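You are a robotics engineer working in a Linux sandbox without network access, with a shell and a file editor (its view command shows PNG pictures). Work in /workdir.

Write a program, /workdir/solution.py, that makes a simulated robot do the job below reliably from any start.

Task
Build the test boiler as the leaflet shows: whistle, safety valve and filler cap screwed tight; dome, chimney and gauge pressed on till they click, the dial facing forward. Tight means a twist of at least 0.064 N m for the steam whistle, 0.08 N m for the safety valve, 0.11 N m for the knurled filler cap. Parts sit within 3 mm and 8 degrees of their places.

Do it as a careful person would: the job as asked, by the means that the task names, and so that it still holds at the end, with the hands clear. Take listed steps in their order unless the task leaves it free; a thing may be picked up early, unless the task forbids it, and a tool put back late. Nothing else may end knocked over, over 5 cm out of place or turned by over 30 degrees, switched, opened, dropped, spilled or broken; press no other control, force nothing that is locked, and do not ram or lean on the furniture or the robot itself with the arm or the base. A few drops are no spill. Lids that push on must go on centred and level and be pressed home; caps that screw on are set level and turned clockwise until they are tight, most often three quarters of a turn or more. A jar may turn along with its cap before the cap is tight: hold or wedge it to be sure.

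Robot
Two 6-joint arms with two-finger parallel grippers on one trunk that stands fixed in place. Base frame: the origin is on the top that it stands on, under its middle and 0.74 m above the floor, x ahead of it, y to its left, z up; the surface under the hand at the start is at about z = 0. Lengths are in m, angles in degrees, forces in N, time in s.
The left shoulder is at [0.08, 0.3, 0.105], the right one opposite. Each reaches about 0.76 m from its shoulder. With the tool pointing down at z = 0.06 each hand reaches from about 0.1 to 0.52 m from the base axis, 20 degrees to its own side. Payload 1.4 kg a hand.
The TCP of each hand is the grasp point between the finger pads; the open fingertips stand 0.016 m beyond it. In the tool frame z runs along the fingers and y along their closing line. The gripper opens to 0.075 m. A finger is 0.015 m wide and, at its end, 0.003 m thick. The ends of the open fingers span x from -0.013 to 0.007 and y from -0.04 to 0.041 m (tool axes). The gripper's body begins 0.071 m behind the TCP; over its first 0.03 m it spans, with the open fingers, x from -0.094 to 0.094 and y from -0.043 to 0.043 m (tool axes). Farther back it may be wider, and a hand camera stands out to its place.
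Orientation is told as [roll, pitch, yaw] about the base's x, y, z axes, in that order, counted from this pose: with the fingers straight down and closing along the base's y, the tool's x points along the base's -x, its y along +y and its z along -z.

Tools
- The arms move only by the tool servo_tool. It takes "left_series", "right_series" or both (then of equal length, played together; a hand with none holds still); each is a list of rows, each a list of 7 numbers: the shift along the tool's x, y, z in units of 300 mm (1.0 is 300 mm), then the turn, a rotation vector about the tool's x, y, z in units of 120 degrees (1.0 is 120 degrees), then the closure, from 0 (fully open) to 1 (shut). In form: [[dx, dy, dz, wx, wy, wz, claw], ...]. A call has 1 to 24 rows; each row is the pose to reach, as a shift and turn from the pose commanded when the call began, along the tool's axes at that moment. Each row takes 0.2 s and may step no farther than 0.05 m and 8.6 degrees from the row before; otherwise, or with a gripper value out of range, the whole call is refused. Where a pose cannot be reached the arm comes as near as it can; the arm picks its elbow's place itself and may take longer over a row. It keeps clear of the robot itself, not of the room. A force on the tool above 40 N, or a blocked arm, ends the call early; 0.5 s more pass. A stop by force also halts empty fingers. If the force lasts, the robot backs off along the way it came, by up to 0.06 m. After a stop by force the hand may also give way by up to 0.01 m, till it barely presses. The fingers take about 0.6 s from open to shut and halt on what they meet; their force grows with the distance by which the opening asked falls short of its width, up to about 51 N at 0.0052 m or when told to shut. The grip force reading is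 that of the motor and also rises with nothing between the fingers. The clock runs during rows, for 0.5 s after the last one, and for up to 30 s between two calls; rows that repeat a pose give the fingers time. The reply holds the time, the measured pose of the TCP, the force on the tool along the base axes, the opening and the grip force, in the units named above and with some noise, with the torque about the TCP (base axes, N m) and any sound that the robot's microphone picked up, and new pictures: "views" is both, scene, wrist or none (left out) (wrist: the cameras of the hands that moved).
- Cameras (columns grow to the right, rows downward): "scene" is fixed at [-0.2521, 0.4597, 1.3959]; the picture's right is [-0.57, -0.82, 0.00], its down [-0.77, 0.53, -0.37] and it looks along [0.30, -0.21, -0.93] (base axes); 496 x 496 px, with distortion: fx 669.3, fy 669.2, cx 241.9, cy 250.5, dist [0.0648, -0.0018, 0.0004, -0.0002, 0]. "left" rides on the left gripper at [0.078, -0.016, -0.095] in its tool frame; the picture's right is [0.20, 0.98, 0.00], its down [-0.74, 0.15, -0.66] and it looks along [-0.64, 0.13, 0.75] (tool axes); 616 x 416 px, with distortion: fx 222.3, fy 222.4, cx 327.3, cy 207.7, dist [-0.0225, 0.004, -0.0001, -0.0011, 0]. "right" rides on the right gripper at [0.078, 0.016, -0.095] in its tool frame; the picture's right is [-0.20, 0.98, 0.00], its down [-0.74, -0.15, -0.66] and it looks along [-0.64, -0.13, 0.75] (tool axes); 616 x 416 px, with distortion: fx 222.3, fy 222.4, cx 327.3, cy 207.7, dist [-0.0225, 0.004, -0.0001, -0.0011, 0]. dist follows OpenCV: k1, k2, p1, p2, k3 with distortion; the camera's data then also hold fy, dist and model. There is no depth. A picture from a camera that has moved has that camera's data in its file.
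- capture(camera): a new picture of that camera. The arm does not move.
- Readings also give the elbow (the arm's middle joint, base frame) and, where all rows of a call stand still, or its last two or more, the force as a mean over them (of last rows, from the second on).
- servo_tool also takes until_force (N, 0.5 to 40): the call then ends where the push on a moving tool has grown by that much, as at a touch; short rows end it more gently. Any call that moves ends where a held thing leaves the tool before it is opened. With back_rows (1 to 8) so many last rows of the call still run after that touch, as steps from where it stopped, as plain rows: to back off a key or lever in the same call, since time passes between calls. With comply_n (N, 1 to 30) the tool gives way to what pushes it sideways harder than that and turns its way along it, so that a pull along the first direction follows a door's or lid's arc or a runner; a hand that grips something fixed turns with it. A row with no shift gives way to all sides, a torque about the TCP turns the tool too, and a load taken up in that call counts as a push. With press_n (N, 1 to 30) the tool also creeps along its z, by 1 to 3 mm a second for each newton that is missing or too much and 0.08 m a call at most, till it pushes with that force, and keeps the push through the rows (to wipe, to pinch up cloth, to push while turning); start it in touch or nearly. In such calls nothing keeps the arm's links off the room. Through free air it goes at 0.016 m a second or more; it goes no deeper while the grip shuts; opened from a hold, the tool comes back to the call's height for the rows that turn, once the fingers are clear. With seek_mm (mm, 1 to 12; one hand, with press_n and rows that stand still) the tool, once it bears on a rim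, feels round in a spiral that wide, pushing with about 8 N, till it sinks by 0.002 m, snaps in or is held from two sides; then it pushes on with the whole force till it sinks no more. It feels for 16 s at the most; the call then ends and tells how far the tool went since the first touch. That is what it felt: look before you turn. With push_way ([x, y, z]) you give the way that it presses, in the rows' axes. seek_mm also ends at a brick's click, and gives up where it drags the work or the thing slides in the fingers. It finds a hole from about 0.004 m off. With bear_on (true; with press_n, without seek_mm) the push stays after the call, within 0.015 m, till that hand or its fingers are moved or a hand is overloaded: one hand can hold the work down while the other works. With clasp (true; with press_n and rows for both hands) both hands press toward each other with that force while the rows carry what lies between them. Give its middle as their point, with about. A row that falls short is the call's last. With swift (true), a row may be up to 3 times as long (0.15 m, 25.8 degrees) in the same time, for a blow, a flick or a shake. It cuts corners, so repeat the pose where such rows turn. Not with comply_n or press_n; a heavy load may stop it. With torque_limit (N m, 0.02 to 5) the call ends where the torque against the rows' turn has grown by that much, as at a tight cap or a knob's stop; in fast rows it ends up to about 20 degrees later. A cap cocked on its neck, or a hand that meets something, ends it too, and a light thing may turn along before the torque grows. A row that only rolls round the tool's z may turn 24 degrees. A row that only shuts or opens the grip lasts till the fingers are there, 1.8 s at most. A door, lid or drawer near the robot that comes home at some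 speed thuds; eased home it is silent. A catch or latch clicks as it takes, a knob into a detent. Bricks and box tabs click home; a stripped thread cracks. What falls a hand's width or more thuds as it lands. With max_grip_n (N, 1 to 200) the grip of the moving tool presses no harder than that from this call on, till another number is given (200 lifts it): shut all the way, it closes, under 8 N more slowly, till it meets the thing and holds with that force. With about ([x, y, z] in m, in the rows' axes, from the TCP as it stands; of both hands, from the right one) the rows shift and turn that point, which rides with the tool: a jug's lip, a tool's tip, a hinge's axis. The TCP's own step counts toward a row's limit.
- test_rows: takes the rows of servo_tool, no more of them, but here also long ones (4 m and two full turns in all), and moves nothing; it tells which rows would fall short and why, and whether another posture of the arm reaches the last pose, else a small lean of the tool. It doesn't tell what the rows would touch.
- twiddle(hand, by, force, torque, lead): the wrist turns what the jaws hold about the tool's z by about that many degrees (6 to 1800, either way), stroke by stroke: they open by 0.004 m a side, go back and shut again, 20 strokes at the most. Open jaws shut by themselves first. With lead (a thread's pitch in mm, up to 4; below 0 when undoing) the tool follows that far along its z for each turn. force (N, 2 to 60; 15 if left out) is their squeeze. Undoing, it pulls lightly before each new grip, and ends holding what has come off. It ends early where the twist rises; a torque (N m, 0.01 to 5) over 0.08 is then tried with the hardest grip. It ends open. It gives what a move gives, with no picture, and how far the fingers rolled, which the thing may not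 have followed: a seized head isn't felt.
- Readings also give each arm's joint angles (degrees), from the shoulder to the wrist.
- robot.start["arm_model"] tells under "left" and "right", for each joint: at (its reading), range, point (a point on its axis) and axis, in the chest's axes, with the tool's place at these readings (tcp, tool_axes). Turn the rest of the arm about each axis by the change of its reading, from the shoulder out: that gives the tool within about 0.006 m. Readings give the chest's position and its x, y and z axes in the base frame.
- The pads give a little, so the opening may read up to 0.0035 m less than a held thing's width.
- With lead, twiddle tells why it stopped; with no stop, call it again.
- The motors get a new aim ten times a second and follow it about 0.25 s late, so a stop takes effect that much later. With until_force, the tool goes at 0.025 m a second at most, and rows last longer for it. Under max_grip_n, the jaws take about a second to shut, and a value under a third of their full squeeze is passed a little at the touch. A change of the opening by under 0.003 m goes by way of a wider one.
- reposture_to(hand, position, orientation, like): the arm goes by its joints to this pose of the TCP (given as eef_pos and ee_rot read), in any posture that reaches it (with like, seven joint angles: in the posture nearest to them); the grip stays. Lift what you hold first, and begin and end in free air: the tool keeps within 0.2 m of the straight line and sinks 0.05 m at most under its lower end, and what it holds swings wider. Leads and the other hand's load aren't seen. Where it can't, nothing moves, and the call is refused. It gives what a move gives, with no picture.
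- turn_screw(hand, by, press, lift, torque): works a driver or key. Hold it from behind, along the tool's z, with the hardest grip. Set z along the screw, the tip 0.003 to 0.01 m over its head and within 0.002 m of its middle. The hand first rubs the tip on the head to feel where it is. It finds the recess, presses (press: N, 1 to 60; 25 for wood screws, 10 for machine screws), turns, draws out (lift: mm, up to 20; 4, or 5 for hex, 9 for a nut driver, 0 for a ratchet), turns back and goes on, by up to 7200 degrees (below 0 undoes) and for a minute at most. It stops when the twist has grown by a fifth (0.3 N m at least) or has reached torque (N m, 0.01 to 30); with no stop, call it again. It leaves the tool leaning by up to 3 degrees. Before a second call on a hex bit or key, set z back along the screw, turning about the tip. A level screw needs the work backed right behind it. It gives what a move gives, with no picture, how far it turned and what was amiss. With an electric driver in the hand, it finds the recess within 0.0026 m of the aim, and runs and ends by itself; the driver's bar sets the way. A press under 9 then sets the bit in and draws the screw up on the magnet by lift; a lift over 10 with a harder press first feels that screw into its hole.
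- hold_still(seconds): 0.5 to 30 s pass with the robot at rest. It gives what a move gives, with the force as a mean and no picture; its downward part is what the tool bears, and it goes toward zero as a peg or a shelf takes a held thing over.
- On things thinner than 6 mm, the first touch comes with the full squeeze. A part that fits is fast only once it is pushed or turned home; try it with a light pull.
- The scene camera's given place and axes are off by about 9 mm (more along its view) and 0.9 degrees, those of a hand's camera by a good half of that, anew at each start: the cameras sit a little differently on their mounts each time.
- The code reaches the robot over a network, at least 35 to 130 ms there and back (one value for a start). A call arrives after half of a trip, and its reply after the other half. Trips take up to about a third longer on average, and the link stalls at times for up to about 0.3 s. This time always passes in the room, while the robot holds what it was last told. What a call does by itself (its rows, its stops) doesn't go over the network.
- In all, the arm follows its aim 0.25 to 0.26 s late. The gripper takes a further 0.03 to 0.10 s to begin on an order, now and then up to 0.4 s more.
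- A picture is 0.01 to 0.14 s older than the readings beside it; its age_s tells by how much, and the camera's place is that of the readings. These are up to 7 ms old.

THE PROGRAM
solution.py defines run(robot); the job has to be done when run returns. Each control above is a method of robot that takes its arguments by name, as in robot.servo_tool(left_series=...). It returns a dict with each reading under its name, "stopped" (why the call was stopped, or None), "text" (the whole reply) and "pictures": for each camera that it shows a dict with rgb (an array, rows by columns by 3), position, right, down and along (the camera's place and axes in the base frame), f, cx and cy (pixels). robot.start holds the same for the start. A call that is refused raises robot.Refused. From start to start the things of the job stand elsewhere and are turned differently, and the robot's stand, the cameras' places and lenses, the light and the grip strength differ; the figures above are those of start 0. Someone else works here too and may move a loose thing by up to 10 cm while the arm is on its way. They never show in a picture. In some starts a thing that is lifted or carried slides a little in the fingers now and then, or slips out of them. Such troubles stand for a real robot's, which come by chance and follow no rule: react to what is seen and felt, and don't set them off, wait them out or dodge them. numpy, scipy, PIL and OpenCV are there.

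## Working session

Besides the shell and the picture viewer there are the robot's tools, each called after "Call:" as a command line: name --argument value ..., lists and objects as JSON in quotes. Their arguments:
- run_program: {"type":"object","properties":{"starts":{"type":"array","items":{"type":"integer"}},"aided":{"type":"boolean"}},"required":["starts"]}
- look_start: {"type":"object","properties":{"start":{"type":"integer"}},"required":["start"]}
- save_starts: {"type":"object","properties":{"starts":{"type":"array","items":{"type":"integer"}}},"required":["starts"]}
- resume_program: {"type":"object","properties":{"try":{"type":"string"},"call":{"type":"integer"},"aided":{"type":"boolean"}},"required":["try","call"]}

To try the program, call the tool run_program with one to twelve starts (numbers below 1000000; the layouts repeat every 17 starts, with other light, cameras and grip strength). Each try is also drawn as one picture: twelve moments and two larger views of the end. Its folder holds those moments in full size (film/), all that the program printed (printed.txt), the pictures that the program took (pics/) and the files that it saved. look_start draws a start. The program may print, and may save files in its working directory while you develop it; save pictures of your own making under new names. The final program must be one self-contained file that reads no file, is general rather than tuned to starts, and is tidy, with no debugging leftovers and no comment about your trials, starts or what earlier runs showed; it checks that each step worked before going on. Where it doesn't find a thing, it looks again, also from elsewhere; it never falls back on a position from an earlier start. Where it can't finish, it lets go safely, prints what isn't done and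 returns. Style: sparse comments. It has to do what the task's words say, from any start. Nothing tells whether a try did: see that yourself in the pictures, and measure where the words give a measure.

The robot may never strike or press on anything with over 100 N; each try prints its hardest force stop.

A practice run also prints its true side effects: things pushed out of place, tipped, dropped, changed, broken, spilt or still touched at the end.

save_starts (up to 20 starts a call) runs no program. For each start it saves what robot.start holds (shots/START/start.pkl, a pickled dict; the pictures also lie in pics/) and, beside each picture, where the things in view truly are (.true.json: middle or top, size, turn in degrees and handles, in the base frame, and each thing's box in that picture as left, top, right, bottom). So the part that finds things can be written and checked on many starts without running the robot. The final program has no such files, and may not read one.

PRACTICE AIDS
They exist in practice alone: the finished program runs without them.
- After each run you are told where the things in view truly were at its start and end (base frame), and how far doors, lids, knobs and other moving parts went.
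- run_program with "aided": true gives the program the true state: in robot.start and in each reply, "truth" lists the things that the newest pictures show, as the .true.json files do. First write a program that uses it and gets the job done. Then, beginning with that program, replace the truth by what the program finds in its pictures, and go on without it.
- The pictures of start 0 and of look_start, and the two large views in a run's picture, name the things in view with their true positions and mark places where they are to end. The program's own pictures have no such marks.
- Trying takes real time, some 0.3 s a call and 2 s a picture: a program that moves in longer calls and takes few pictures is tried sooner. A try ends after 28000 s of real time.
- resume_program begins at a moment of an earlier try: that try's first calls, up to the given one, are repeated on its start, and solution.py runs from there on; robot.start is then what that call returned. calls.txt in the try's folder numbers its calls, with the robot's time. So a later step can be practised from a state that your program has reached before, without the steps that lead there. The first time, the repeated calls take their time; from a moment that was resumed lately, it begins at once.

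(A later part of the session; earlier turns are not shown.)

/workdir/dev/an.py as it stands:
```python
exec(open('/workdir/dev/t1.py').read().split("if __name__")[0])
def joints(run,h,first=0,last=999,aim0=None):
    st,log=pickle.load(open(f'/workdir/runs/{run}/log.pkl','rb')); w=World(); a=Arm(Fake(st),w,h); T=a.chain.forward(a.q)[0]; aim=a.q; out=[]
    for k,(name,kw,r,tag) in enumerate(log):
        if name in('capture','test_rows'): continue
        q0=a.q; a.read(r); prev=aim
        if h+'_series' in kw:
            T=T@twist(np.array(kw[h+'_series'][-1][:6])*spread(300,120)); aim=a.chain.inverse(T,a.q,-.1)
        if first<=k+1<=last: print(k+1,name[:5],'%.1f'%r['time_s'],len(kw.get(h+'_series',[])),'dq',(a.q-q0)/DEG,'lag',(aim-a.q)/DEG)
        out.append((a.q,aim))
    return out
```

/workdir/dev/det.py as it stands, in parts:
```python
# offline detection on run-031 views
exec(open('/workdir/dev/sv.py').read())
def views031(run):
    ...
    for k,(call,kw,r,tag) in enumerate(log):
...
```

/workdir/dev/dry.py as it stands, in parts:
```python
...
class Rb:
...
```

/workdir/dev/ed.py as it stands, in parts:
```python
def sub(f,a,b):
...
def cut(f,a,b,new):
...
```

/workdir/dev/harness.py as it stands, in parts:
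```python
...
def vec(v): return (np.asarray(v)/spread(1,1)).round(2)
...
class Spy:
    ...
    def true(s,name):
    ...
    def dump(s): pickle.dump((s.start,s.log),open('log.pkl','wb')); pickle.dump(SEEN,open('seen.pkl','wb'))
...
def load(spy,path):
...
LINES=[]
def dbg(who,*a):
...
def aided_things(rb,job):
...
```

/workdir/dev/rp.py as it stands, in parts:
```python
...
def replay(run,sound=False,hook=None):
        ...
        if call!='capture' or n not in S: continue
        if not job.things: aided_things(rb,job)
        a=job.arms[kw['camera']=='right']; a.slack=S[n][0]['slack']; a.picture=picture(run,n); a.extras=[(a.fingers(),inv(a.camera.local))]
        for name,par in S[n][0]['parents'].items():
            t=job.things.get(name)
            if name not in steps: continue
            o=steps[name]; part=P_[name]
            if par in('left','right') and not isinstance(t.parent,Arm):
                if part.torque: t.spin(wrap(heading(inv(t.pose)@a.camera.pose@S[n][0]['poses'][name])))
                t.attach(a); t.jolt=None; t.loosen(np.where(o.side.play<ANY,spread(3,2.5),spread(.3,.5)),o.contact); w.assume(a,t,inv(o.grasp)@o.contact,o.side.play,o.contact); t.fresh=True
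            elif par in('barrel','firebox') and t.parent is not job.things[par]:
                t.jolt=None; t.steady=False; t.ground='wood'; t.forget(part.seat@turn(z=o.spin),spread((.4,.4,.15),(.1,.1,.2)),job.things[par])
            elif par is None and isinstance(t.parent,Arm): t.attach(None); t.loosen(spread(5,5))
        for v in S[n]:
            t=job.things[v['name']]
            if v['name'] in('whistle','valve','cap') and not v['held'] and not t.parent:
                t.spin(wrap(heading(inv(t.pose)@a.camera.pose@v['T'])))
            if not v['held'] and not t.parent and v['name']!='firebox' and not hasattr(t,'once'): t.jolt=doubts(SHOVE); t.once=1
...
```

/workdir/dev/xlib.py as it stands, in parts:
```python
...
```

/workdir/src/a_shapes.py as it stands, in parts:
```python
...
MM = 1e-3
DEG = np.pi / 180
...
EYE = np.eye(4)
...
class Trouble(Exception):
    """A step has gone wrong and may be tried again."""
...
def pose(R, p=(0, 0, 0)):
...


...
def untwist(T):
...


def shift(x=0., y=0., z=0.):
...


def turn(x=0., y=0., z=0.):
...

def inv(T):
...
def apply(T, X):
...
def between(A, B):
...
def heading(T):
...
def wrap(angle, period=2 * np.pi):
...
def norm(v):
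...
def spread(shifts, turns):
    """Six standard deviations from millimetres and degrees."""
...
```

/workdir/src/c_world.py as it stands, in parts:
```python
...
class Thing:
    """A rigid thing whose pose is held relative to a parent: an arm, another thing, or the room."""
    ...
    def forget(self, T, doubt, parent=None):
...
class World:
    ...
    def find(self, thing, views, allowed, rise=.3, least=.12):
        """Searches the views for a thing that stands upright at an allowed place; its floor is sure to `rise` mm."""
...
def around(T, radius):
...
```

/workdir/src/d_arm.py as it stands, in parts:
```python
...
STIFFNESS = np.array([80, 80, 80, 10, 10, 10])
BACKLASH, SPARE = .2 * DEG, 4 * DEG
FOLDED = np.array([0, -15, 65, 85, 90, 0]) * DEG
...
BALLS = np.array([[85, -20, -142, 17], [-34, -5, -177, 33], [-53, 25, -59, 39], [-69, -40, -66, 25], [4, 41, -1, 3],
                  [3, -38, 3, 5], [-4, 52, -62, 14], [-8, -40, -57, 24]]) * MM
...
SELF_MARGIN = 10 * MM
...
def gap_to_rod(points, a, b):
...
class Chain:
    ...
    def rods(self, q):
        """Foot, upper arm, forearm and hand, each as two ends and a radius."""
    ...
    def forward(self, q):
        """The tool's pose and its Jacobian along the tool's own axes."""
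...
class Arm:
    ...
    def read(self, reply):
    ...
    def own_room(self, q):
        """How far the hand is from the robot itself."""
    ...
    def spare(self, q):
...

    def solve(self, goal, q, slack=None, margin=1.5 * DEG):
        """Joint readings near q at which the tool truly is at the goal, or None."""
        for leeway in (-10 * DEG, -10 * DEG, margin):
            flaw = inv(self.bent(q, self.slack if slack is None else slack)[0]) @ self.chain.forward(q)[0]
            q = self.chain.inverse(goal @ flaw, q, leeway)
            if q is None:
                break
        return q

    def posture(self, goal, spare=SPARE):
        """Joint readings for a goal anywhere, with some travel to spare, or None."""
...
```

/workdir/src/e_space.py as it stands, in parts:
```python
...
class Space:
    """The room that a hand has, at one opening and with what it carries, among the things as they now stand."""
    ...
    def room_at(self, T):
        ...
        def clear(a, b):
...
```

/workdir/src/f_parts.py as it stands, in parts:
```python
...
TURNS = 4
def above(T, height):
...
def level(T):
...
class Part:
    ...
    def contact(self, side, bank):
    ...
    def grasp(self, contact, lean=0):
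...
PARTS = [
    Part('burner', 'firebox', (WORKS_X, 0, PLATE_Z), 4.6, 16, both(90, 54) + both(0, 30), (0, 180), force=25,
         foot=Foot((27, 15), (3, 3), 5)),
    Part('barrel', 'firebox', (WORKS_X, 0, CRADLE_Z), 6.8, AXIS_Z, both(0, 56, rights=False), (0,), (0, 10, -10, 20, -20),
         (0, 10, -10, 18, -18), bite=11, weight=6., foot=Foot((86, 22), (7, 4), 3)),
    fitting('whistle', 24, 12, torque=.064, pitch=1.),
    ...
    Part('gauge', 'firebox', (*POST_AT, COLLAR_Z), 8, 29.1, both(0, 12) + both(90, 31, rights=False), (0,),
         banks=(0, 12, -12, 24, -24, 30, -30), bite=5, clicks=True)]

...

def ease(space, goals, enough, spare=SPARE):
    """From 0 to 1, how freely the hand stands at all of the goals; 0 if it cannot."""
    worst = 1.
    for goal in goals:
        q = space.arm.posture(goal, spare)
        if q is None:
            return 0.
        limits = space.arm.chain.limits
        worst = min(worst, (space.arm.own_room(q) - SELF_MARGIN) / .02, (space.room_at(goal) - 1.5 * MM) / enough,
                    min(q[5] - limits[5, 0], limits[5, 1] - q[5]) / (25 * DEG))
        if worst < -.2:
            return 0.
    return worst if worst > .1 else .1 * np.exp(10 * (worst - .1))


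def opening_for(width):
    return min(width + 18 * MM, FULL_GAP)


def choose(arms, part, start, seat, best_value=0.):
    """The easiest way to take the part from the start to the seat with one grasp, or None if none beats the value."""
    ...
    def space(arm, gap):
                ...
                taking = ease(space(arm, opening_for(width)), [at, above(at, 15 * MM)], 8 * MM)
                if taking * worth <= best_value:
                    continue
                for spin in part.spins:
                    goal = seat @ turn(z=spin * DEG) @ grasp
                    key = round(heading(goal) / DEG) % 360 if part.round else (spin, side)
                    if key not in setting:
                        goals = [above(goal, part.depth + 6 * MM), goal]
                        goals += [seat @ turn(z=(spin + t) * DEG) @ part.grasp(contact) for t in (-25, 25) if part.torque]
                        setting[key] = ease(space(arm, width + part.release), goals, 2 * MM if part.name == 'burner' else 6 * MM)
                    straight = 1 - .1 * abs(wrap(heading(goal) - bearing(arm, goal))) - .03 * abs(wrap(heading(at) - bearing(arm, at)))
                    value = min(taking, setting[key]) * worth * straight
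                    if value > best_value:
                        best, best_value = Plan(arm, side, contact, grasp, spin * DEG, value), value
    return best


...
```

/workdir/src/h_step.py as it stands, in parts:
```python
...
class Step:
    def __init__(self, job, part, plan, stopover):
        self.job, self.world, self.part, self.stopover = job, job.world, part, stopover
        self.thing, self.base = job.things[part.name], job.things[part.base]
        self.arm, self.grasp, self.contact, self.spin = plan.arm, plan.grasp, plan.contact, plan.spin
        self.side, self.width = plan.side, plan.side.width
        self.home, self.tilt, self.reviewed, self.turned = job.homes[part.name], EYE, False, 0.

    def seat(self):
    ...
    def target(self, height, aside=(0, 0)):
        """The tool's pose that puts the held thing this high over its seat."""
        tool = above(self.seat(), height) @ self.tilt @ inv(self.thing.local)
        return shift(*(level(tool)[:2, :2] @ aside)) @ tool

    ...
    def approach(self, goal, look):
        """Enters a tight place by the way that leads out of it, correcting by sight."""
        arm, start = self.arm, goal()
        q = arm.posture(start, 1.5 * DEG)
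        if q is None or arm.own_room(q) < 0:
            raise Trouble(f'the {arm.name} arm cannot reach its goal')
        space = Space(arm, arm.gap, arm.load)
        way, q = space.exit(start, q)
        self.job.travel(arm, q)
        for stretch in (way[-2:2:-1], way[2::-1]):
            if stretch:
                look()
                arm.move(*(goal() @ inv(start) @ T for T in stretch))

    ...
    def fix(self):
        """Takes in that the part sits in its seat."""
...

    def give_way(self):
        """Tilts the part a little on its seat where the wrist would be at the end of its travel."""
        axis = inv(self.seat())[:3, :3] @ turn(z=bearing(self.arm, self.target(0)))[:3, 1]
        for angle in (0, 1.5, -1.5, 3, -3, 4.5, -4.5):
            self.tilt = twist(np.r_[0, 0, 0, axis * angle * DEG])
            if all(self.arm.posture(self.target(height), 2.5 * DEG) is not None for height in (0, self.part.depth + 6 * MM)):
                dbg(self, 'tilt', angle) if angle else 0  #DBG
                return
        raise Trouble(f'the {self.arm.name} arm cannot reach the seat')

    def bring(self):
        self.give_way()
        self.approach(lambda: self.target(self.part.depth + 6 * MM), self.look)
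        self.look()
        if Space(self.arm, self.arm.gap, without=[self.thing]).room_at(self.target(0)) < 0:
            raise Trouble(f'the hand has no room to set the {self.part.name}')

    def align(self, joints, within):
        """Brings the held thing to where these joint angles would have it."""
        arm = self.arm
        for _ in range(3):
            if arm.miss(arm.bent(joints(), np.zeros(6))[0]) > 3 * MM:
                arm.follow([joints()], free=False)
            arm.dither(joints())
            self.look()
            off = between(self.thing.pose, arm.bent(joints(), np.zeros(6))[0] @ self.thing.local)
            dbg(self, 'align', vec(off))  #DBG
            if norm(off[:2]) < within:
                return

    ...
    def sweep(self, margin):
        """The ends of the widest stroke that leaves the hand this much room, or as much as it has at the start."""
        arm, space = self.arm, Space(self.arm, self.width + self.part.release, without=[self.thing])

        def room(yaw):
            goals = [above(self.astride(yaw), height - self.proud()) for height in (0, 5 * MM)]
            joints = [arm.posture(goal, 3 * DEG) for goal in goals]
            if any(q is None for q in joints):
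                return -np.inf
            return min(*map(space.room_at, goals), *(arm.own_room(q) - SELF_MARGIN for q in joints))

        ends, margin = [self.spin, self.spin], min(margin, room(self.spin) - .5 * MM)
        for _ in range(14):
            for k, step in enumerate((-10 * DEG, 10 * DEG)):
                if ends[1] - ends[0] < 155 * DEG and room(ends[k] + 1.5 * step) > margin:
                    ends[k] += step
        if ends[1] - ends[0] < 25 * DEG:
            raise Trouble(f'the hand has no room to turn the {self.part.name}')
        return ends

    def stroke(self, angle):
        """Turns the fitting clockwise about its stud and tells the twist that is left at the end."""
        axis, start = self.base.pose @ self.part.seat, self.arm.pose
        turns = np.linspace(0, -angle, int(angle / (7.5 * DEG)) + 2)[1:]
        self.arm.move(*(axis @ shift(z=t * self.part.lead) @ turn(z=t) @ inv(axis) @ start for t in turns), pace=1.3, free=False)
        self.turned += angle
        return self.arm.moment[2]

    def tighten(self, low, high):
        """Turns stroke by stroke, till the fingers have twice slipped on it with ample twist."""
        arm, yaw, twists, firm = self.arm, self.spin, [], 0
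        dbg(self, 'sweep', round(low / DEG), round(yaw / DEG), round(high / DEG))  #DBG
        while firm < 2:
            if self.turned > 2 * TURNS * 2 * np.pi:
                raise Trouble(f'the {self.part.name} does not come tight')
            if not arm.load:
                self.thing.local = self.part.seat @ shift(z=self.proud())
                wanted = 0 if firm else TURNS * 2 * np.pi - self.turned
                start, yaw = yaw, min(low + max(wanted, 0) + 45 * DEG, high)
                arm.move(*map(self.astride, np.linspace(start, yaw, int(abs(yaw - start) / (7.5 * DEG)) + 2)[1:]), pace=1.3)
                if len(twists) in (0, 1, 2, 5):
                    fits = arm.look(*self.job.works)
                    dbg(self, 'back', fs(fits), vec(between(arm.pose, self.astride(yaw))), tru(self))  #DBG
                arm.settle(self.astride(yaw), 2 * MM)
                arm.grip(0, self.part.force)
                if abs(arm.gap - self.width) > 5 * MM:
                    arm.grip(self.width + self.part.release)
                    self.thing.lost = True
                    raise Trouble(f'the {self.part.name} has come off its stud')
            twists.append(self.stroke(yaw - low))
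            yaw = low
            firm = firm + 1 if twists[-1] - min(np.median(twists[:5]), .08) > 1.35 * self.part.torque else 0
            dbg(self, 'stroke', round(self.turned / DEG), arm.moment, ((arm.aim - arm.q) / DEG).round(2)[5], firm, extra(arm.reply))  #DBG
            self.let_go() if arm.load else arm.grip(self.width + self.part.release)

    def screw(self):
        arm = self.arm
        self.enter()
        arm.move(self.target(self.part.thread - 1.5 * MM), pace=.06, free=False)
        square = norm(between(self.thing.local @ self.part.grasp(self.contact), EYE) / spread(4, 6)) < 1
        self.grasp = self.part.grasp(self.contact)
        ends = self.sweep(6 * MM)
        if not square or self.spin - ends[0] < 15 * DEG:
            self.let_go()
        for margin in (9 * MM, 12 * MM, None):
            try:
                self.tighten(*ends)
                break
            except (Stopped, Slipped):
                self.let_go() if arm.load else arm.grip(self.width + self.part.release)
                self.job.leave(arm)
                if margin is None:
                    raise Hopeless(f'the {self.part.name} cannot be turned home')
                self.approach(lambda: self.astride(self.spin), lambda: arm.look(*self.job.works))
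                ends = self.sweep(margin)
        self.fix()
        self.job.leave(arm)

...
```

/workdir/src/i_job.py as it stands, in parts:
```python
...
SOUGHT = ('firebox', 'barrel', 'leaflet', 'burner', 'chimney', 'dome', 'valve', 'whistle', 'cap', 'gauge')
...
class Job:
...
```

```bash
cd /workdir; cat dev/sfit.py | head -30; cat > /tmp/d4.py <<'EOF'
exec(open('/workdir/dev/det.py').read())
for run in sys.argv[1:]:
    rb,job,V,S=views031(run); w=job.world; V=[V[k] for k in (0,3,1,5,7,10,8,12)]; out=[]
    for name in SOUGHT:
        LINES.clear(); tr=rb.true(name)
        t=Thing(w,name,EYE,spread(1,1),ground='table' if name in('firebox','leaflet') else 'tray')
        ok=w.find(t,V,around(EYE,.85))
        e=vec(between(tr,t.pose)); ev=sorted([float(l.split(' ev ')[1].split()[0]) for l in LINES if ' ev ' in l])[::-1]
        out.append('%s %s%s'%(name[:3],'%d,%d'%tuple(e[:2].round()) if ok else 'MISS',' y%d'%round(wrap(e[5]*DEG,t.period)/DEG) if t.period else '')+'(%.2f)'%ev[0])
    print(run[-2:],' '.join(out),flush=True)
    pickle.dump(([a.errors for a in job.arms],{n:t.pose for n,t in w.things.items()}),open('/workdir/dev/st_%s.pkl'%run[-2:],'wb'))
EOF
ls runs | grep 031; export OMP_NUM_THREADS=1; R=($(cd runs; ls -d 031_*)); (timeout 570 python3 /tmp/d4.py ${R[@]:0:6} > /tmp/o0 2>&1 &  timeout 570 python3 /tmp/d4.py ${R[@]:6} > /tmp/o5 2>&1; wait); cat /tmp/o0 /tmp/o5
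```

```text
exec(open('/workdir/dev/an.py').read())
class P(dict):
    __getattr__=dict.__getitem__
def sfit(build,p0,views,free=None,widths=(2,1.5,1,.8,.7,.7),sd=2.):
    """views: dict(pic,T,ground,others,[prior sd6],[arg]); pose per view free"""
    p=dict(p0); free=list(p0 if free is None else free); nf=len(free)
    for width in widths:
        terms=[]; cache={}
        for v in views:
            a=v.get('arg',())
            if a not in cache:
                m=Shape(build(P(p),*a)); cache[a]=m,[(Shape(build(P({**p,k:p[k]+1e-3}),*a),m.counts).points-m.points)/1e-3 for k in free]
            m,dX=cache[a]; v['shape']=m; v.setdefault('T0',v['T'])
            o=Outline(v['pic'],m,v['T'],v.get('others',()),v['ground']); at,w=o.peaks(int(2*width+2))
            Js=np.stack([((v['pic'].project(apply(v['T'],o.points+d[o.index]*1e-2))-o.pixels)*o.across).sum(1)/1e-2 for d in dX],1)
            terms.append((at,w,np.c_[Js,np.einsum('nij,ni->nj',o.flow(),o.across)]))
        N=nf+6*len(views); x=np.zeros(N)
        pw=np.concatenate([[1/sd**2]*nf]+[1/v.get('prior',spread(10,3))**2 for v in views]); x0=np.concatenate([[p[k]-p0[k] for k in free]]+[between(v['T0'],v['T']) for v in views])
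        for it in range(5):
            H=np.diag(pw); b=-pw*x0
            for j,(at,w,J) in enumerate(terms):
                ix=np.r_[:nf,nf+6*j:nf+6*j+6]; r,hit=pull(at,w,J@x[ix],width); k=hit/(hit+.15)*.3/min(width,2)**2
                H[np.ix_(ix,ix)]+=J.T@(J*k[:,None]); b[ix]+=J.T@(k*r); views[j]['score']=hit.mean()
            x=np.linalg.solve(H,b)
        for j,k in enumerate(free): p[k]+=x[j]
        for j,v in enumerate(views): v['T']=v['T']@twist(x[nf+6*j:nf+6*j+6])
    err=np.sqrt(np.diag(np.linalg.inv(H))[:nf])
    print(', '.join('%s=%.2f'%(k,p[k])+('(%.1f)'%e if e>.25 else '') for k,e in zip(free,err))); print('scores',np.array([v['score'] for v in views]))
    return p
def draw(v,s=4,pad=10,gamma=.7,dots=True):
031_start62
031_start63
031_start64
031_start65
031_start66
031_start67
031_start68
031_start69
031_start70
031_start71
031_start73
031_start75
62 fir -4,15 y2(1.21) bar -6,4 y2(0.77) lea -13,16 y2(1.04) bur -3,7 y2(0.49) chi -12,17(1.14) dom -12,16(1.44) val -10,17(0.88) whi -11,15(1.43) cap -10,18(0.68) gau -12,18 y2(0.74)
63 fir 0,1 y0(1.11) bar -1,-3 y0(0.67) lea -5,5 y0(0.92) bur -1,-2 y1(0.45) chi -3,4(1.24) dom -3,3(1.31) val -4,4(0.85) whi -3,3(1.58) cap -3,7(1.00) gau -1,7 y1(0.68)
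64 fir -1,-1 y1(1.11) bar -1,-8 y1(0.68) lea -7,0 y0(1.05) bur -1,-9 y1(0.38) chi -4,2(1.81) dom -4,0(0.96) val -3,1(0.48) whi -3,0(0.63) cap -3,2(0.62) gau -4,4 y1(0.96)
65 fir 0,-10 y0(0.89) bar -1,-11 y0(0.48) lea -4,-3 y1(1.11) bur -2,-12 y0(0.16) chi 1,-10(1.90) dom 1,-12(1.31) val -1,-12(0.53) whi -1,-12(0.43) cap 0,-11(0.48) gau 0,-11 y1(1.30)
66 fir 0,-6 y0(1.51) bar -3,-10 y0(1.23) lea -1,-2 y1(1.21) bur -3,-10 y0(0.75) chi 1,-5(1.51) dom 0,-6(1.69) val -1,-4(1.24) whi 0,-3(1.57) cap -1,-1(0.70) gau 0,-2 y2(0.70)
67 fir -1,-4 y-1(1.55) bar -2,-1 y-1(0.86) lea 1,2 y0(1.16) bur -1,-4 y0(0.75) chi 2,-3(1.89) dom 1,-4(0.95) val 2,-6(0.68) whi 1,-4(0.86) cap 3,-5(0.54) gau 3,-4 y0(1.08)
68 fir -1,-7 y1(1.24) bar -2,-15 y1(1.09) lea -7,-10 y1(1.05) bur -5,-18 y1(0.67) chi -4,-6(1.96) dom -4,-9(1.06) val -3,-8(0.61) whi -3,-9(0.57) cap -3,-7(0.56) gau -3,-6 y1(1.09)
69 fir 5,12 y-2(1.23) bar 6,22 y-2(0.75) lea 13,13 y-2(1.21) bur 4,18 y-2(0.54) chi 8,4(1.92) dom 8,5(1.39) val 6,3(0.87) whi 6,5(0.74) cap 5,2(0.76) gau 9,1 y-2(1.37)
70 fir -3,-7 y2(1.30) bar -5,-17 y2(0.71) lea -7,-8 y1(1.10) bur 4,-15 y1(0.44) chi -2,-8(2.11) dom -2,-9(1.63) val 0,-9(0.59) whi 0,-9(0.73) cap 0,-9(0.60) gau -1,-9 y1(1.32)
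71 fir 2,10 y0(1.28) bar 1,10 y0(0.77) lea 0,13 y0(1.07) bur -1,9 y0(0.82) chi 2,7(1.76) dom 2,7(0.97) val 1,6(0.49) whi 1,7(0.64) cap 1,6(0.52) gau 3,5 y0(0.88)
73 fir -5,-2 y-1(1.36) bar -3,-2 y-1(0.89) lea -1,-1 y-1(0.96) bur -4,-2 y-1(0.44) chi 0,-8(1.47) dom 0,-7(1.49) val -2,-7(1.34) whi -2,-6(1.54) cap -3,-8(0.98) gau -2,-8 y1(0.98)
75 fir 4,-1 y0(1.70) bar 1,-2 y0(0.94) lea 5,-2 y0(1.17) bur 2,-3 y0(0.67) chi 2,-8(1.53) dom 3,-7(1.81) val 1,-7(1.44) whi 2,-6(1.86) cap 1,-8(1.31) gau 1,-8 y0(0.65)
```

```bash
cd /workdir; cat > dev/plans.py <<'EOF'
# plan values for layouts under the arm errors of run 031: plans.py LAYOUTS(comma) STATES...
import sys
args=sys.argv[1:]; sys.argv=['x']
exec(open('/workdir/dev/dry.py').read())
L=pickle.load(open('/workdir/dev/layouts.pkl','rb'))
def setup(k,st):
    errs,poses=pickle.load(open('/workdir/dev/st_%s.pkl'%st,'rb'))
    rb=Rb('0'); T=dict(L[k]); T.setdefault('boiler leaflet',L[5]['boiler leaflet']); rb.start['truth']=list(T.values()); sp=Spy(rb); job=Job(sp); aided_things(sp,job)
    b=L[int(st)%17]['boiler firebox']; G=level(poses['firebox'])@inv(shift(*b['centre'][:2])@turn(z=b['yaw']*DEG))
    for t in job.things.values(): t.local=G@t.local
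    job.homes={n:level(t.pose) for n,t in job.things.items()}
    for a,e in zip(job.arms,errs): a.errors=e
    return job
if args:
  for st in args[1:]:
    for k in map(int,args[0].split(',')):
        job=setup(k,st); out=[]
        for p in PARTS:
            t=job.things[p.name]; pl=choose(job.arms,p,t.pose,job.things[p.base].pose@p.seat); txt='%s %s%.2f'%(p.name[:3],pl.arm.name[0],pl.value) if pl else p.name[:3]+' NONE'
            out.append(txt); t.forget(p.seat,spread(.1,.1),job.things[p.base])
        print(st,k,' '.join(out),flush=True)
EOF
export OMP_NUM_THREADS=1; S="62 63 64 65 66 67 68 69 70 71 73 75"; (timeout 570 python3 dev/plans.py 2 $S > /tmp/o0 2>&1 &  timeout 570 python3 dev/plans.py 10 $S > /tmp/o5 2>&1; wait); cat /tmp/o0; echo; cat /tmp/o5; python3 - <<'EOF'
import pickle,numpy as np
np.set_printoptions(precision=1,suppress=True,linewidth=200)
E=np.array([e for s in "62 63 64 65 66 67 68 69 70 71 73 75".split() for e in pickle.load(open('/workdir/dev/st_%s.pkl'%s,'rb'))[0]])
print('offs mean',np.degrees(E[:,:6].mean(0)),'sd',np.degrees(E[:,:6].std(0))); print('sag mean',E[:,6:12].mean(0)*100,'sd',E[:,6:12].std(0)*100)
EOF
```

```text
62 2 bur l0.81 bar l0.21 whi l0.67 val l0.99 cap l0.56 dom l0.71 chi l0.69 gau r0.53
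63 2 bur l0.83 bar l0.27 whi l0.66 val l0.83 cap l0.27 dom l0.71 chi l0.69 gau r0.53
64 2 bur l0.80 bar l0.18 whi l0.66 val l0.71 cap l0.15 dom l0.71 chi l0.69 gau r0.53
65 2 bur l0.82 bar l0.26 whi l0.66 val l0.71 cap l0.26 dom l0.71 chi l0.69 gau r0.31
66 2 bur l0.69 bar l0.25 whi l0.66 val l0.98 cap l0.32 dom l0.71 chi l0.69 gau r0.33
67 2 bur l0.84 bar l0.24 whi l0.66 val l0.73 cap l0.26 dom l0.71 chi l0.69 gau r0.29
68 2 bur l0.83 bar l0.22 whi l0.66 val l0.69 cap l0.21 dom l0.71 chi l0.69 gau r0.53
69 2 bur l0.44 bar l0.23 whi NONE val l0.71 cap l0.47 dom l0.44 chi l0.69 gau r0.19
70 2 bur l0.82 bar l0.22 whi l0.66 val l0.70 cap l0.18 dom l0.70 chi l0.69 gau r0.53
71 2 bur l0.28 bar l0.19 whi NONE val l0.71 cap l0.18 dom l0.71 chi l0.69 gau r0.53
73 2 bur l0.76 bar l0.29 whi l0.67 val l0.97 cap l0.66 dom l0.71 chi l0.69 gau r0.53
75 2 bur l0.82 bar l0.24 whi l0.66 val l0.78 cap l0.27 dom l0.71 chi l0.69 gau r0.34

62 10 bur r0.84 bar r0.64 whi r0.70 val NONE cap r0.32 dom r0.42 chi r0.71 gau NONE
63 10 bur r0.84 bar r0.90 whi r0.98 val r0.66 cap r0.33 dom r0.67 chi r0.99 gau r0.01
64 10 bur r0.83 bar r0.64 whi r0.98 val r0.51 cap r0.39 dom r0.66 chi r0.99 gau NONE
65 10 bur r0.86 bar r0.91 whi r0.98 val r0.86 cap r0.39 dom r0.67 chi r1.00 gau r0.06
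66 10 bur r0.86 bar r0.91 whi r0.98 val r0.69 cap r0.39 dom r0.68 chi r0.99 gau r0.00
67 10 bur r0.85 bar r0.90 whi r0.98 val r0.88 cap r0.54 dom r0.68 chi r0.99 gau r0.02
68 10 bur r0.84 bar r0.90 whi r0.98 val r0.66 cap r0.35 dom r0.67 chi r0.99 gau r0.00
69 10 bur r0.54 bar r0.90 whi r0.99 val r0.92 cap r0.65 dom r0.67 chi r0.99 gau NONE
70 10 bur r0.83 bar r0.91 whi r0.98 val r0.66 cap r0.39 dom r0.65 chi r0.99 gau r0.00
71 10 bur r0.84 bar r0.90 whi r0.98 val r0.66 cap r0.39 dom r0.67 chi r0.99 gau r0.01
73 10 bur r0.84 bar r0.91 whi r0.97 val r0.75 cap r0.38 dom r0.66 chi r0.99 gau r0.01
75 10 bur r0.83 bar r0.90 whi r0.98 val r0.66 cap r0.45 dom r0.66 chi r0.99 gau r0.01
offs mean [ 0.1 -0.2  0.2  0.2 -0.3  0.1] sd [0.7 0.3 0.7 1.1 1.  1.4]
sag mean [-0.  -3.6 -0.5 -0.  -0.  -0. ] sd [0.  1.8 2.2 0.1 0.  0. ]
```

```bash
cd /workdir; cat > /tmp/t1.py <<'EOF'
import sys
sys.argv=['x']
exec(open('/workdir/dev/plans.py').read())
for st,k,name,ai in (('69',2,'whistle',0),('71',2,'whistle',0),('62',10,'valve',1)):
    job=setup(k,st); i=[p.name for p in PARTS].index(name)
    for p in PARTS[:i]:
        t=job.things[p.name]; t.forget(p.seat,spread(.1,.1),job.things[p.base])
    part=PARTS[i]; thing=job.things[name]; seat=job.things[part.base].pose@part.seat; arm=job.arms[ai]
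    sp_=Space(arm,part.sides[0].width+part.release,without=[thing])
    print(st,name,vec(untwist(seat))[:3])
    for lean in (0,-10):
      for spin in range(0,360,30):
        at=seat@turn(z=spin*DEG)@part.grasp(part.contact(part.sides[0],0),lean); q=arm.posture(at,-8*DEG); q2=arm.posture(above(at,.014),-8*DEG)
        if q is not None and q2 is not None and abs(q[5])<118*DEG: print('  lean',lean,round(heading(at)/DEG),'room %.1f own %.1f'%(sp_.room_at(at)/MM,arm.own_room(q)/MM),(q/DEG).round(),'%.1f'%(q2[3]/DEG))
EOF
OMP_NUM_THREADS=1 python3 /tmp/t1.py
```

```text
69 whistle [198.24 241.14 103.95]
  lean 0 -92 room 10.2 own 31.6 [ 34. -20. 119.  87.  90. -57.] 89.6
  lean 0 -62 room 10.8 own 42.2 [ 28. -17. 117.  85.  90. -33.] 88.5
  lean 0 -32 room 10.8 own 22.6 [ 22. -15. 116.  85.  89.  -9.] 88.0
  lean 0 -2 room 10.2 own 43.7 [ 15. -16. 116.  85.  89.  14.] 88.0
  lean 0 28 room 10.8 own 37.5 [  8. -18. 118.  85.  89.  38.] 88.5
  lean 0 58 room 10.8 own 29.5 [  4. -22. 121.  87.  89.  63.] 89.9
  lean 0 88 room 10.2 own 28.8 [  2. -28. 124.  89.  89.  91.] 92.0
  lean 0 -152 room 10.8 own 20.2 [  36.  -30.  125.   91.   90. -115.] 93.8
  lean 0 -122 room 10.8 own 34.1 [ 37. -25. 122.  88.  90. -84.] 91.5
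  lean -10 -92 room 10.7 own 29.6 [ 24. -24. 121.  85.  81. -66.] 88.4
  lean -10 -62 room 10.7 own 40.6 [ 23. -24. 121.  82.  84. -38.] 84.5
  lean -10 -32 room 10.7 own 17.2 [ 20. -24. 121.  80.  88. -11.] 82.5
  lean -10 -2 room 10.7 own 42.0 [ 17. -25. 121.  80.  92.  16.] 82.7
  lean -10 28 room 10.7 own 35.6 [ 15. -25. 121.  82.  96.  44.] 85.2
  lean -10 58 room 10.7 own 27.0 [ 14. -26. 121.  87.  99.  73.] 89.5
  lean -10 88 room 10.7 own 32.4 [ 15. -26. 122.  92.  99. 104.] 94.6
  lean -10 -122 room 10.7 own 31.1 [ 25. -25. 121.  90.  80. -96.] 93.3
71 whistle [192.35 248.53 103.93]
  lean 0 -90 room 10.2 own 31.2 [ 36. -22. 120.  86.  92. -53.] 88.8
  lean 0 -60 room 10.8 own 36.9 [ 30. -18. 118.  84.  92. -28.] 87.5
  lean 0 -30 room 10.8 own 22.2 [ 24. -17. 117.  84.  92.  -5.] 87.0
  lean 0 0 room 10.2 own 49.1 [ 17. -17. 117.  84.  92.  18.] 87.1
  lean 0 30 room 10.8 own 36.9 [ 11. -20. 119.  85.  92.  42.] 87.8
  lean 0 60 room 10.8 own 28.9 [  6. -24. 121.  86.  92.  67.] 89.3
  lean 0 90 room 10.2 own 28.9 [  5. -29. 124.  89.  92.  96.] 91.6
  lean 0 -150 room 10.8 own 20.8 [  38.  -31.  125.   90.   93. -111.] 93.3
  lean 0 -120 room 10.8 own 34.4 [ 39. -26. 123.  88.  92. -80.] 90.8
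  lean -10 -90 room 10.7 own 28.0 [ 26. -26. 122.  85.  83. -62.] 87.5
  lean -10 -60 room 10.7 own 38.8 [ 25. -26. 122.  81.  87. -33.] 83.6
  lean -10 -30 room 10.7 own 16.5 [ 23. -26. 122.  79.  91.  -6.] 81.7
  lean -10 0 room 10.7 own 48.2 [ 20. -26. 122.  79.  96.  21.] 82.2
  lean -10 30 room 10.7 own 36.2 [ 18. -26. 122.  82. 100.  49.] 84.9
  lean -10 60 room 10.7 own 28.3 [ 17. -27. 122.  86. 102.  78.] 89.4
  lean -10 90 room 10.7 own 33.0 [ 17. -27. 122.  92. 102. 108.] 94.5
  lean -10 -120 room 10.7 own 30.1 [ 27. -26. 122.  90.  83. -92.] 92.5
62 valve [ 199.1  -234.93  103.93]
  lean 0 -89 room 10.2 own 28.2 [  7. -28. 124.  89.  91.  96.] 91.6
  lean 0 -59 room 10.9 own 29.9 [  8. -23. 121.  86.  91.  67.] 89.5
  lean 0 -29 room 10.9 own 38.3 [ 12. -18. 118.  85.  91.  41.] 88.1
  lean 0 1 room 10.2 own 47.9 [ 18. -15. 116.  84.  91.  17.] 87.5
  lean 0 31 room 10.9 own 23.6 [ 25. -15. 116.  84.  91.  -7.] 87.5
  lean 0 61 room 10.9 own 41.8 [ 31. -16. 117.  85.  91. -30.] 87.9
  lean 0 91 room 10.2 own 36.5 [ 37. -19. 119.  86.  92. -55.] 89.0
  lean 0 121 room 10.9 own 39.1 [ 40. -24. 122.  88.  92. -81.] 90.7
  lean 0 151 room 10.9 own 23.5 [  40.  -29.  125.   90.   92. -112.] 92.9
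  lean -10 -89 room 10.6 own 32.6 [ 19. -25. 122.  92. 101. 108.] 94.7
  lean -10 -59 room 10.8 own 28.6 [ 18. -25. 121.  87. 101.  77.] 89.5
  lean -10 -29 room 10.8 own 37.2 [ 19. -25. 121.  82.  98.  47.] 85.0
  lean -10 1 room 10.6 own 46.7 [ 21. -24. 121.  79.  95.  19.] 82.3
  lean -10 31 room 10.8 own 18.0 [ 23. -24. 121.  79.  90.  -8.] 81.8
  lean -10 61 room 10.8 own 43.2 [ 26. -24. 121.  81.  86. -35.] 83.6
  lean -10 91 room 10.6 own 33.4 [ 28. -24. 121.  84.  83. -63.] 87.3
  lean -10 121 room 10.8 own 34.9 [ 29. -24. 121.  89.  82. -93.] 92.2
```

```bash
cd /workdir; cat > /tmp/t1.py <<'EOF'
import sys
sys.argv=['x']
exec(open('/workdir/dev/plans.py').read())
job=setup(10,'63'); 
for a in job.arms: a.errors*=0
job=setup(10,'63'); T=L[10]['boiler firebox']; job.things['firebox'].local=shift(*T['centre'][:2])@turn(z=T['yaw']*DEG)
for a in job.arms: a.errors=a.errors*0
for p in PARTS[:7]:
    t=job.things[p.name]; t.forget(p.seat,spread(.1,.1),job.things[p.base])
part=PARTS[7]; thing=job.things['gauge']; seat=job.things[part.base].pose@part.seat; arm=job.arms[1]
for si,side in enumerate(part.sides):
    sp_=Space(arm,side.width+part.release,without=[thing]); print('side',round(side.yaw/DEG),'cells: room/own/j3 at +14; rows bank, cols lean')
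    leans=(-30,-20,-10,0,10,20,30) if not side.rights else (-75,-60,-45,-30,0,30,45,60,75)
    print('    ',*['%12d'%l for l in leans])
    for bank in ((-54,-45,-36,-24,0,24,30,36,42,48,54,60) if not side.rights else (0,)):
        row=[]
        for lean in leans:
            at=seat@part.grasp(part.contact(side,bank),lean); q=arm.posture(at,-8*DEG); q2=arm.posture(above(at,.014),-8*DEG)
            row.append('%3d/%3d/%3d '%(sp_.room_at(at)/MM,min(arm.own_room(q),arm.own_room(q2))/MM,q2[3]/DEG) if q is not None and q2 is not None else '     -      ')
        if any('/' in r for r in row): print('%4d'%bank,*row)
EOF
OMP_NUM_THREADS=1 python3 /tmp/t1.py
```

```text
side 0 cells: room/own/j3 at +14; rows bank, cols lean
              -75          -60          -45          -30            0           30           45           60           75
   0      -            -            -        -7/-20/ 91   16/-14/ 82   13/ -8/ 85   13/ -7/ 88   13/ -6/ 90    6/ -7/ 93 
side 180 cells: room/own/j3 at +14; rows bank, cols lean
              -75          -60          -45          -30            0           30           45           60           75
   0      -            -            -            -        -2/-15/ 85   -8/-25/ 86  -25/-27/ 86  -25/-27/ 86  -25/-26/ 87 
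side 90 cells: room/own/j3 at +14; rows bank, cols lean
              -30          -20          -10            0           10           20           30
 -54 -10/ -5/ 94  -16/  3/ 92  -20/ 13/ 91  -21/ 20/ 91  -22/ 26/ 92  -24/ 29/ 93  -24/ 30/ 95 
 -45  -7/ -6/ 93  -12/  2/ 89  -15/ 11/ 88  -16/ 21/ 88  -17/ 26/ 89  -19/ 27/ 91  -19/ 27/ 93 
 -36  -5/ -9/ 90   -8/  0/ 86   -9/  9/ 84  -11/ 18/ 85  -12/ 24/ 86  -14/ 24/ 88  -15/ 26/ 91 
 -24  -3/-12/ 84   -4/ -3/ 80   -4/  0/ 80   -6/  6/ 81   -7/ 13/ 83   -9/ 19/ 86  -10/ 24/ 89 
   0   1/-25/ 74    0/-25/ 74    0/-19/ 76    0/-11/ 78   -1/ -3/ 81   -2/  2/ 84   -3/  7/ 87 
  24   4/ -1/ 86    3/  7/ 83    3/ 11/ 83    3/ 14/ 84    2/ 17/ 86    1/ 20/ 88    1/ 22/ 91 
  30   5/ -2/ 88    4/  7/ 86    4/ 15/ 85    4/ 21/ 86    3/ 22/ 88    2/ 22/ 90    2/ 21/ 92 
  36   6/ -2/ 90    6/  6/ 88    5/ 15/ 87    5/ 22/ 88    4/ 23/ 89    4/ 22/ 91    3/ 19/ 94 
  42   6/ -2/ 92    6/  6/ 90    6/ 14/ 90    6/ 20/ 90    6/ 22/ 91    5/ 20/ 93    4/ 17/ 95 
  48   4/ -2/ 93    5/  5/ 92    5/ 13/ 92    5/ 19/ 92    5/ 21/ 94    5/ 19/ 95       -      
  54   3/ -2/ 94    3/  5/ 94    4/ 12/ 94    4/ 17/ 95       -            -            -      
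side 270 cells: room/own/j3 at +14; rows bank, cols lean
              -30          -20          -10            0           10           20           30
 -54      -            -            -            -            -            -         3/-63/ 95 
 -45      -            -            -            -            -            -         5/-65/ 95 
```

```bash
cd /workdir; cat > /tmp/t1.py <<'EOF'
import sys
sys.argv=['x']
exec(open('/workdir/dev/plans.py').read())
for st in "62 63 64 65 66 67 68 69 70 71 73 75".split():
    job=setup(10,st)
    for p in PARTS[:7]:
        t=job.things[p.name]; t.forget(p.seat,spread(.1,.1),job.things[p.base])
    part=PARTS[7]; thing=job.things['gauge']; seat=job.things[part.base].pose@part.seat; arm=job.arms[1]
    side=part.sides[2]; sp_=Space(arm,side.width+part.release,without=[thing]); row=[]
    for bank,lean in ((12,10),(18,0),(18,10),(24,-10),(24,0),(24,10),(30,-10),(30,0)):
        at=seat@part.grasp(part.contact(side,bank),lean); q=arm.posture(at,-8*DEG); q2=arm.posture(above(at,.011),-8*DEG)
        row.append('%2d/%3d/%4.1f '%(sp_.room_at(at)/MM,min(arm.own_room(q),arm.own_room(q2))/MM,q2[3]/DEG) if q is not None and q2 is not None else '     -      ')
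    at=seat@part.grasp(part.contact(side,24),0); q=arm.posture(at,-8*DEG); balls = apply(arm.chain.forward(q)[0], BALLS[:, :3] * [1, arm.outward, 1])
    D=np.array([(gap_to_rod(balls, a, b) - r - BALLS[:, 3]) for a, b, r in arm.chain.rods(q)[:2] + arm.fixtures])
    print(st,*row,np.unravel_index(D.argmin(),D.shape)[0],np.unravel_index(D.argmin(),D.shape)[1],(q/DEG).round())
print((D[:2]/MM).round())
EOF
OMP_NUM_THREADS=1 python3 /tmp/t1.py; ls -la /tmp/own.pkl; grep -l own.pkl /tmp/*.py dev/*.py
```

```text
62  1/  7/85.6   2/  7/83.7   1/ 13/86.9   3/  8/83.4   3/ 14/85.6   2/ 19/88.5   4/ 14/85.8   4/ 20/87.7  1 0 [-30. -14. 129.  83.  72. -34.]
63  1/  6/83.5   2/  9/82.4   1/ 13/84.7   3/ 13/82.9   3/ 17/84.2   2/ 20/86.3   4/ 16/85.1   4/ 22/86.2  1 0 [-33. -17. 131.  82.  71. -38.]
64  1/  4/83.9   2/  5/82.2   1/ 10/85.1   3/  7/82.1   3/ 12/84.0   2/ 17/86.6   4/ 13/84.4   4/ 18/86.0  1 0 [-32. -16. 131.  81.  71. -35.]
65  1/  1/81.5   2/  6/81.0   1/  8/82.6   3/ 12/82.2   3/ 14/82.7   2/ 16/84.1   4/ 11/84.3   4/ 19/84.5  1 0 [-36. -20. 132.  80.  72. -38.]
66  1/  2/82.0   2/  6/81.4   1/  9/83.3   3/ 12/82.4   3/ 14/83.2   2/ 16/84.8   4/ 15/84.5   4/ 21/85.1  1 0 [-34. -18. 131.  81.  72. -36.]
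67  1/  1/81.4   2/  4/80.7   1/  7/82.6   3/ 10/81.6   3/ 12/82.4   2/ 14/84.1   4/ 15/83.8   4/ 19/84.4  1 0 [-35. -19. 132.  80.  72. -35.]
68  1/  3/82.8   2/  5/81.6   1/  9/84.0   3/  9/82.1   3/ 12/83.4   2/ 16/85.5   4/ 14/84.3   4/ 20/85.3  1 0 [-32. -18. 132.  81.  72. -36.]
69  1/  0/81.7   2/  4/81.3   1/  7/83.1   3/ 10/82.5   3/ 12/83.2   2/ 14/84.7   4/ 18/84.7   4/ 19/85.2  1 0 [-38. -18. 131.  81.  71. -35.]
70  1/  6/82.3   2/ 10/81.2   1/ 13/83.4   3/ 15/81.7   3/ 18/82.9   2/ 20/84.9   4/ 15/83.8   4/ 21/84.8  1 0 [-33. -18. 131.  80.  72. -38.]
71  1/  4/82.6   2/  7/81.3   1/ 11/83.7   3/ 10/81.7   3/ 14/83.0   2/ 18/85.2   4/ 16/83.8   4/ 21/85.0  1 0 [-32. -17. 131.  80.  71. -37.]
73  1/  4/82.4   2/ 10/81.7   1/ 12/83.5   3/  8/82.8   3/ 12/83.4   2/ 13/84.9   4/  7/84.9   4/ 12/85.2  1 5 [-33. -20. 132.  81.  74. -39.]
75  1/  2/82.5   2/  6/81.8   1/  9/83.8   3/ 11/82.7   3/ 13/83.6   2/ 16/85.3   4/ 17/84.9   4/ 21/85.6  1 0 [-35. -18. 131.  81.  71. -36.]
[[128. 174.  91. 138.  48.  62.  75.  89.]
 [ 14.  99.  62.  86.  45.  24.  61.  26.]]
-rw-r--r-- 1 agent agent 214586 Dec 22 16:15 /tmp/own.pkl
/tmp/a.py
```

```bash
cd /workdir; python3 - <<'EOF'
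import sys; sys.path.insert(0,'dev')
from ed import *
cut('src/f_parts.py','def ease(space','def opening_for','''def ease(space, goals, enough):
    """From 0 to 1, how freely the hand stands at all of the goals; 0 if it cannot."""
    arm, worst = space.arm, 1.
    for goal in goals:
        q = arm.posture(goal, LEAST_SPARE)
        if q is None:
            return 0.
        worst = min(worst, (arm.own_room(q) - SELF_MARGIN) / .02, (space.room_at(goal) - 1.5 * MM) / enough,
                    (arm.spare(q) - LEAST_SPARE) / (5 * DEG), (arm.chain.limits[5, 1] - abs(q[5])) / (25 * DEG))
        if worst < -.4:
            return 0.
    return worst if worst > .1 else .1 * np.exp(10 * (worst - .1))


''')
sub('src/f_parts.py',"goals += [seat @ turn(z=(spin + t) * DEG) @ part.grasp(contact) for t in (-25, 25) if part.torque]",
"""if part.torque:
                            goals += [seat @ turn(z=(spin + t) * DEG) @ part.grasp(contact, min(lean, 0)) for t in (-25, 25)]""")
sub('src/f_parts.py',"banks=(0, 12, -12, 24, -24, 30, -30)","banks=(0, 12, -12, 18, 24, -24, 30, -30)")
sub('src/d_arm.py',"BACKLASH, SPARE = .2 * DEG, 4 * DEG","BACKLASH, SPARE, LEAST_SPARE = .2 * DEG, 4 * DEG, 1.5 * DEG")
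sub('src/d_arm.py',"slack=None, margin=1.5 * DEG","slack=None, margin=DEG")
cut('src/h_step.py','    def give_way(self):','    def bring(self):','')
sub('src/h_step.py',"""    def bring(self):
        self.give_way()
""","""    def bring(self):
""")
sub('src/h_step.py',"""        arm = self.arm
        self.give_way()
""","""        arm = self.arm
""")
sub('src/h_step.py',"above(self.seat(), height) @ self.tilt @ inv","above(self.seat(), height) @ inv")
sub('src/h_step.py',"self.home, self.tilt, self.reviewed, self.turned = job.homes[part.name], EYE, False, 0.","self.home, self.reviewed, self.turned = job.homes[part.name], False, 0.")
sub('src/h_step.py',"q = arm.posture(start, 1.5 * DEG)","q = arm.posture(start, DEG)")
cut('src/h_step.py','        ends, margin = [self.spin, self.spin], min(','    def stroke(self','''        ends, margin = [self.spin, self.spin], min(margin, room(self.spin) - .5 * MM)
        for _ in range(14 * (margin > -5 * MM)):
            for k, step in enumerate((-10 * DEG, 10 * DEG)):
                if ends[1] - ends[0] < 155 * DEG and room(ends[k] + 1.5 * step) > margin:
                    ends[k] += step
        return ends

    def plan_strokes(self, margin):
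        """Picks the grasp for turning, upright unless a lean gives far wider strokes, and tells their ends."""
        ways = []
        for lean in (0, -10, -20):
            self.grasp = self.part.grasp(self.contact, lean)
            ends = self.sweep(margin)
            if np.ptp(ends) > 25 * DEG:
                ways.append((np.ptp(ends) + 5 * lean * DEG, lean, ends))
        if not ways:
            raise Trouble(f'the hand has no room to turn the {self.part.name}')
        _, lean, ends = max(ways)
        self.grasp = self.part.grasp(self.contact, lean)
        dbg(self, 'strokes', [(w[1], round(np.ptp(w[2]) / DEG)) for w in ways])  #DBG
        return ends

''')
sub('src/h_step.py',"""        square = norm(between(self.thing.local @ self.part.grasp(self.contact), EYE) / spread(4, 6)) < 1
        self.grasp = self.part.grasp(self.contact)
        ends = self.sweep(6 * MM)
        if not square or self.spin - ends[0] < 15 * DEG:
""","""        ends = self.plan_strokes(6 * MM)
        if norm(untwist(self.thing.local @ self.grasp) / spread(4, 6)) > 1 or self.spin - ends[0] < 15 * DEG:
""")
sub('src/h_step.py',"ends = self.sweep(margin)\n        self.fix()","ends = self.plan_strokes(margin)\n        self.fix()")
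sub('src/h_step.py',"""            firm = firm + 1 if twists[-1] - min(np.median(twists[:5]), .08) > 1.35 * self.part.torque else 0
""","""            tight = twists[-1] - min(np.median(twists[:5]), .08) > 1.35 * self.part.torque
            firm = firm + 1 if tight and self.turned > (TURNS - .2) * 2 * np.pi else 0
""")
EOF
./build.sh dev/harness.py; export OMP_NUM_THREADS=1; S="62 63 64 65 66 67 68 69 70 71 73 75"; (timeout 570 python3 dev/plans.py 14 $S > /tmp/o0 2>&1 &  timeout 570 python3 dev/plans.py 10 $S > /tmp/o5 2>&1; wait); cat /tmp/o0; echo; cat /tmp/o5
```

```text
62 14 bur l0.81 bar l0.21 whi l0.64 val l0.99 cap l0.01 dom l0.71 chi l0.69 gau r0.52
63 14 bur l0.83 bar l0.27 whi l0.67 val l0.70 cap l0.04 dom l0.71 chi l0.69 gau r0.53
64 14 bur l0.80 bar l0.18 whi l0.66 val l0.68 cap r0.00 dom l0.71 chi l0.69 gau r0.52
65 14 bur l0.82 bar l0.26 whi l0.66 val l0.68 cap r0.13 dom l0.71 chi l0.69 gau r0.53
66 14 bur l0.69 bar l0.25 whi l0.66 val l0.83 cap r0.12 dom l0.71 chi l0.69 gau r0.53
67 14 bur l0.84 bar l0.24 whi l0.67 val l0.75 cap r0.23 dom l0.71 chi l0.69 gau r0.53
68 14 bur l0.83 bar l0.22 whi l0.65 val l0.67 cap r0.00 dom l0.71 chi l0.69 gau r0.53
69 14 bur l0.44 bar l0.23 whi l0.41 val l0.71 cap r0.31 dom l0.45 chi l0.50 gau r0.53
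70 14 bur l0.82 bar l0.22 whi l0.66 val l0.64 cap r0.01 dom l0.70 chi l0.69 gau r0.53
71 14 bur l0.28 bar l0.19 whi l0.43 val l0.71 cap l0.05 dom l0.52 chi l0.51 gau r0.52
73 14 bur l0.76 bar l0.24 whi l0.60 val l0.71 cap l0.10 dom l0.72 chi l0.69 gau r0.53
75 14 bur l0.82 bar l0.24 whi l0.66 val l0.85 cap r0.10 dom l0.71 chi l0.69 gau r0.53

62 10 bur r0.84 bar r0.64 whi r0.70 val r0.42 cap r0.32 dom r0.42 chi r0.71 gau r0.00
63 10 bur r0.84 bar r0.66 whi r0.71 val r0.57 cap r0.35 dom r0.67 chi r0.81 gau r0.02
64 10 bur r0.83 bar r0.64 whi r0.70 val r0.54 cap r0.33 dom r0.65 chi r0.71 gau r0.00
65 10 bur r0.86 bar r0.91 whi r0.98 val r0.64 cap r0.39 dom r0.67 chi r1.00 gau r0.06
66 10 bur r0.86 bar r0.91 whi r0.98 val r0.62 cap r0.42 dom r0.68 chi r0.99 gau r0.06
67 10 bur r0.85 bar r0.90 whi r0.98 val r0.66 cap r0.54 dom r0.68 chi r0.99 gau r0.02
68 10 bur r0.84 bar r0.76 whi r0.85 val r0.60 cap r0.37 dom r0.67 chi r0.95 gau r0.01
69 10 bur r0.54 bar r0.90 whi r0.99 val r0.66 cap r0.55 dom r0.67 chi r0.99 gau r0.03
70 10 bur r0.83 bar r0.91 whi r0.96 val r0.63 cap r0.41 dom r0.65 chi r0.99 gau r0.13
71 10 bur r0.84 bar r0.87 whi r0.89 val r0.66 cap r0.38 dom r0.67 chi r0.99 gau r0.03
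73 10 bur r0.84 bar r0.91 whi r0.97 val r0.58 cap r0.39 dom r0.66 chi r0.99 gau r0.02
75 10 bur r0.83 bar r0.90 whi r0.98 val r0.61 cap r0.45 dom r0.66 chi r0.99 gau r0.04
```

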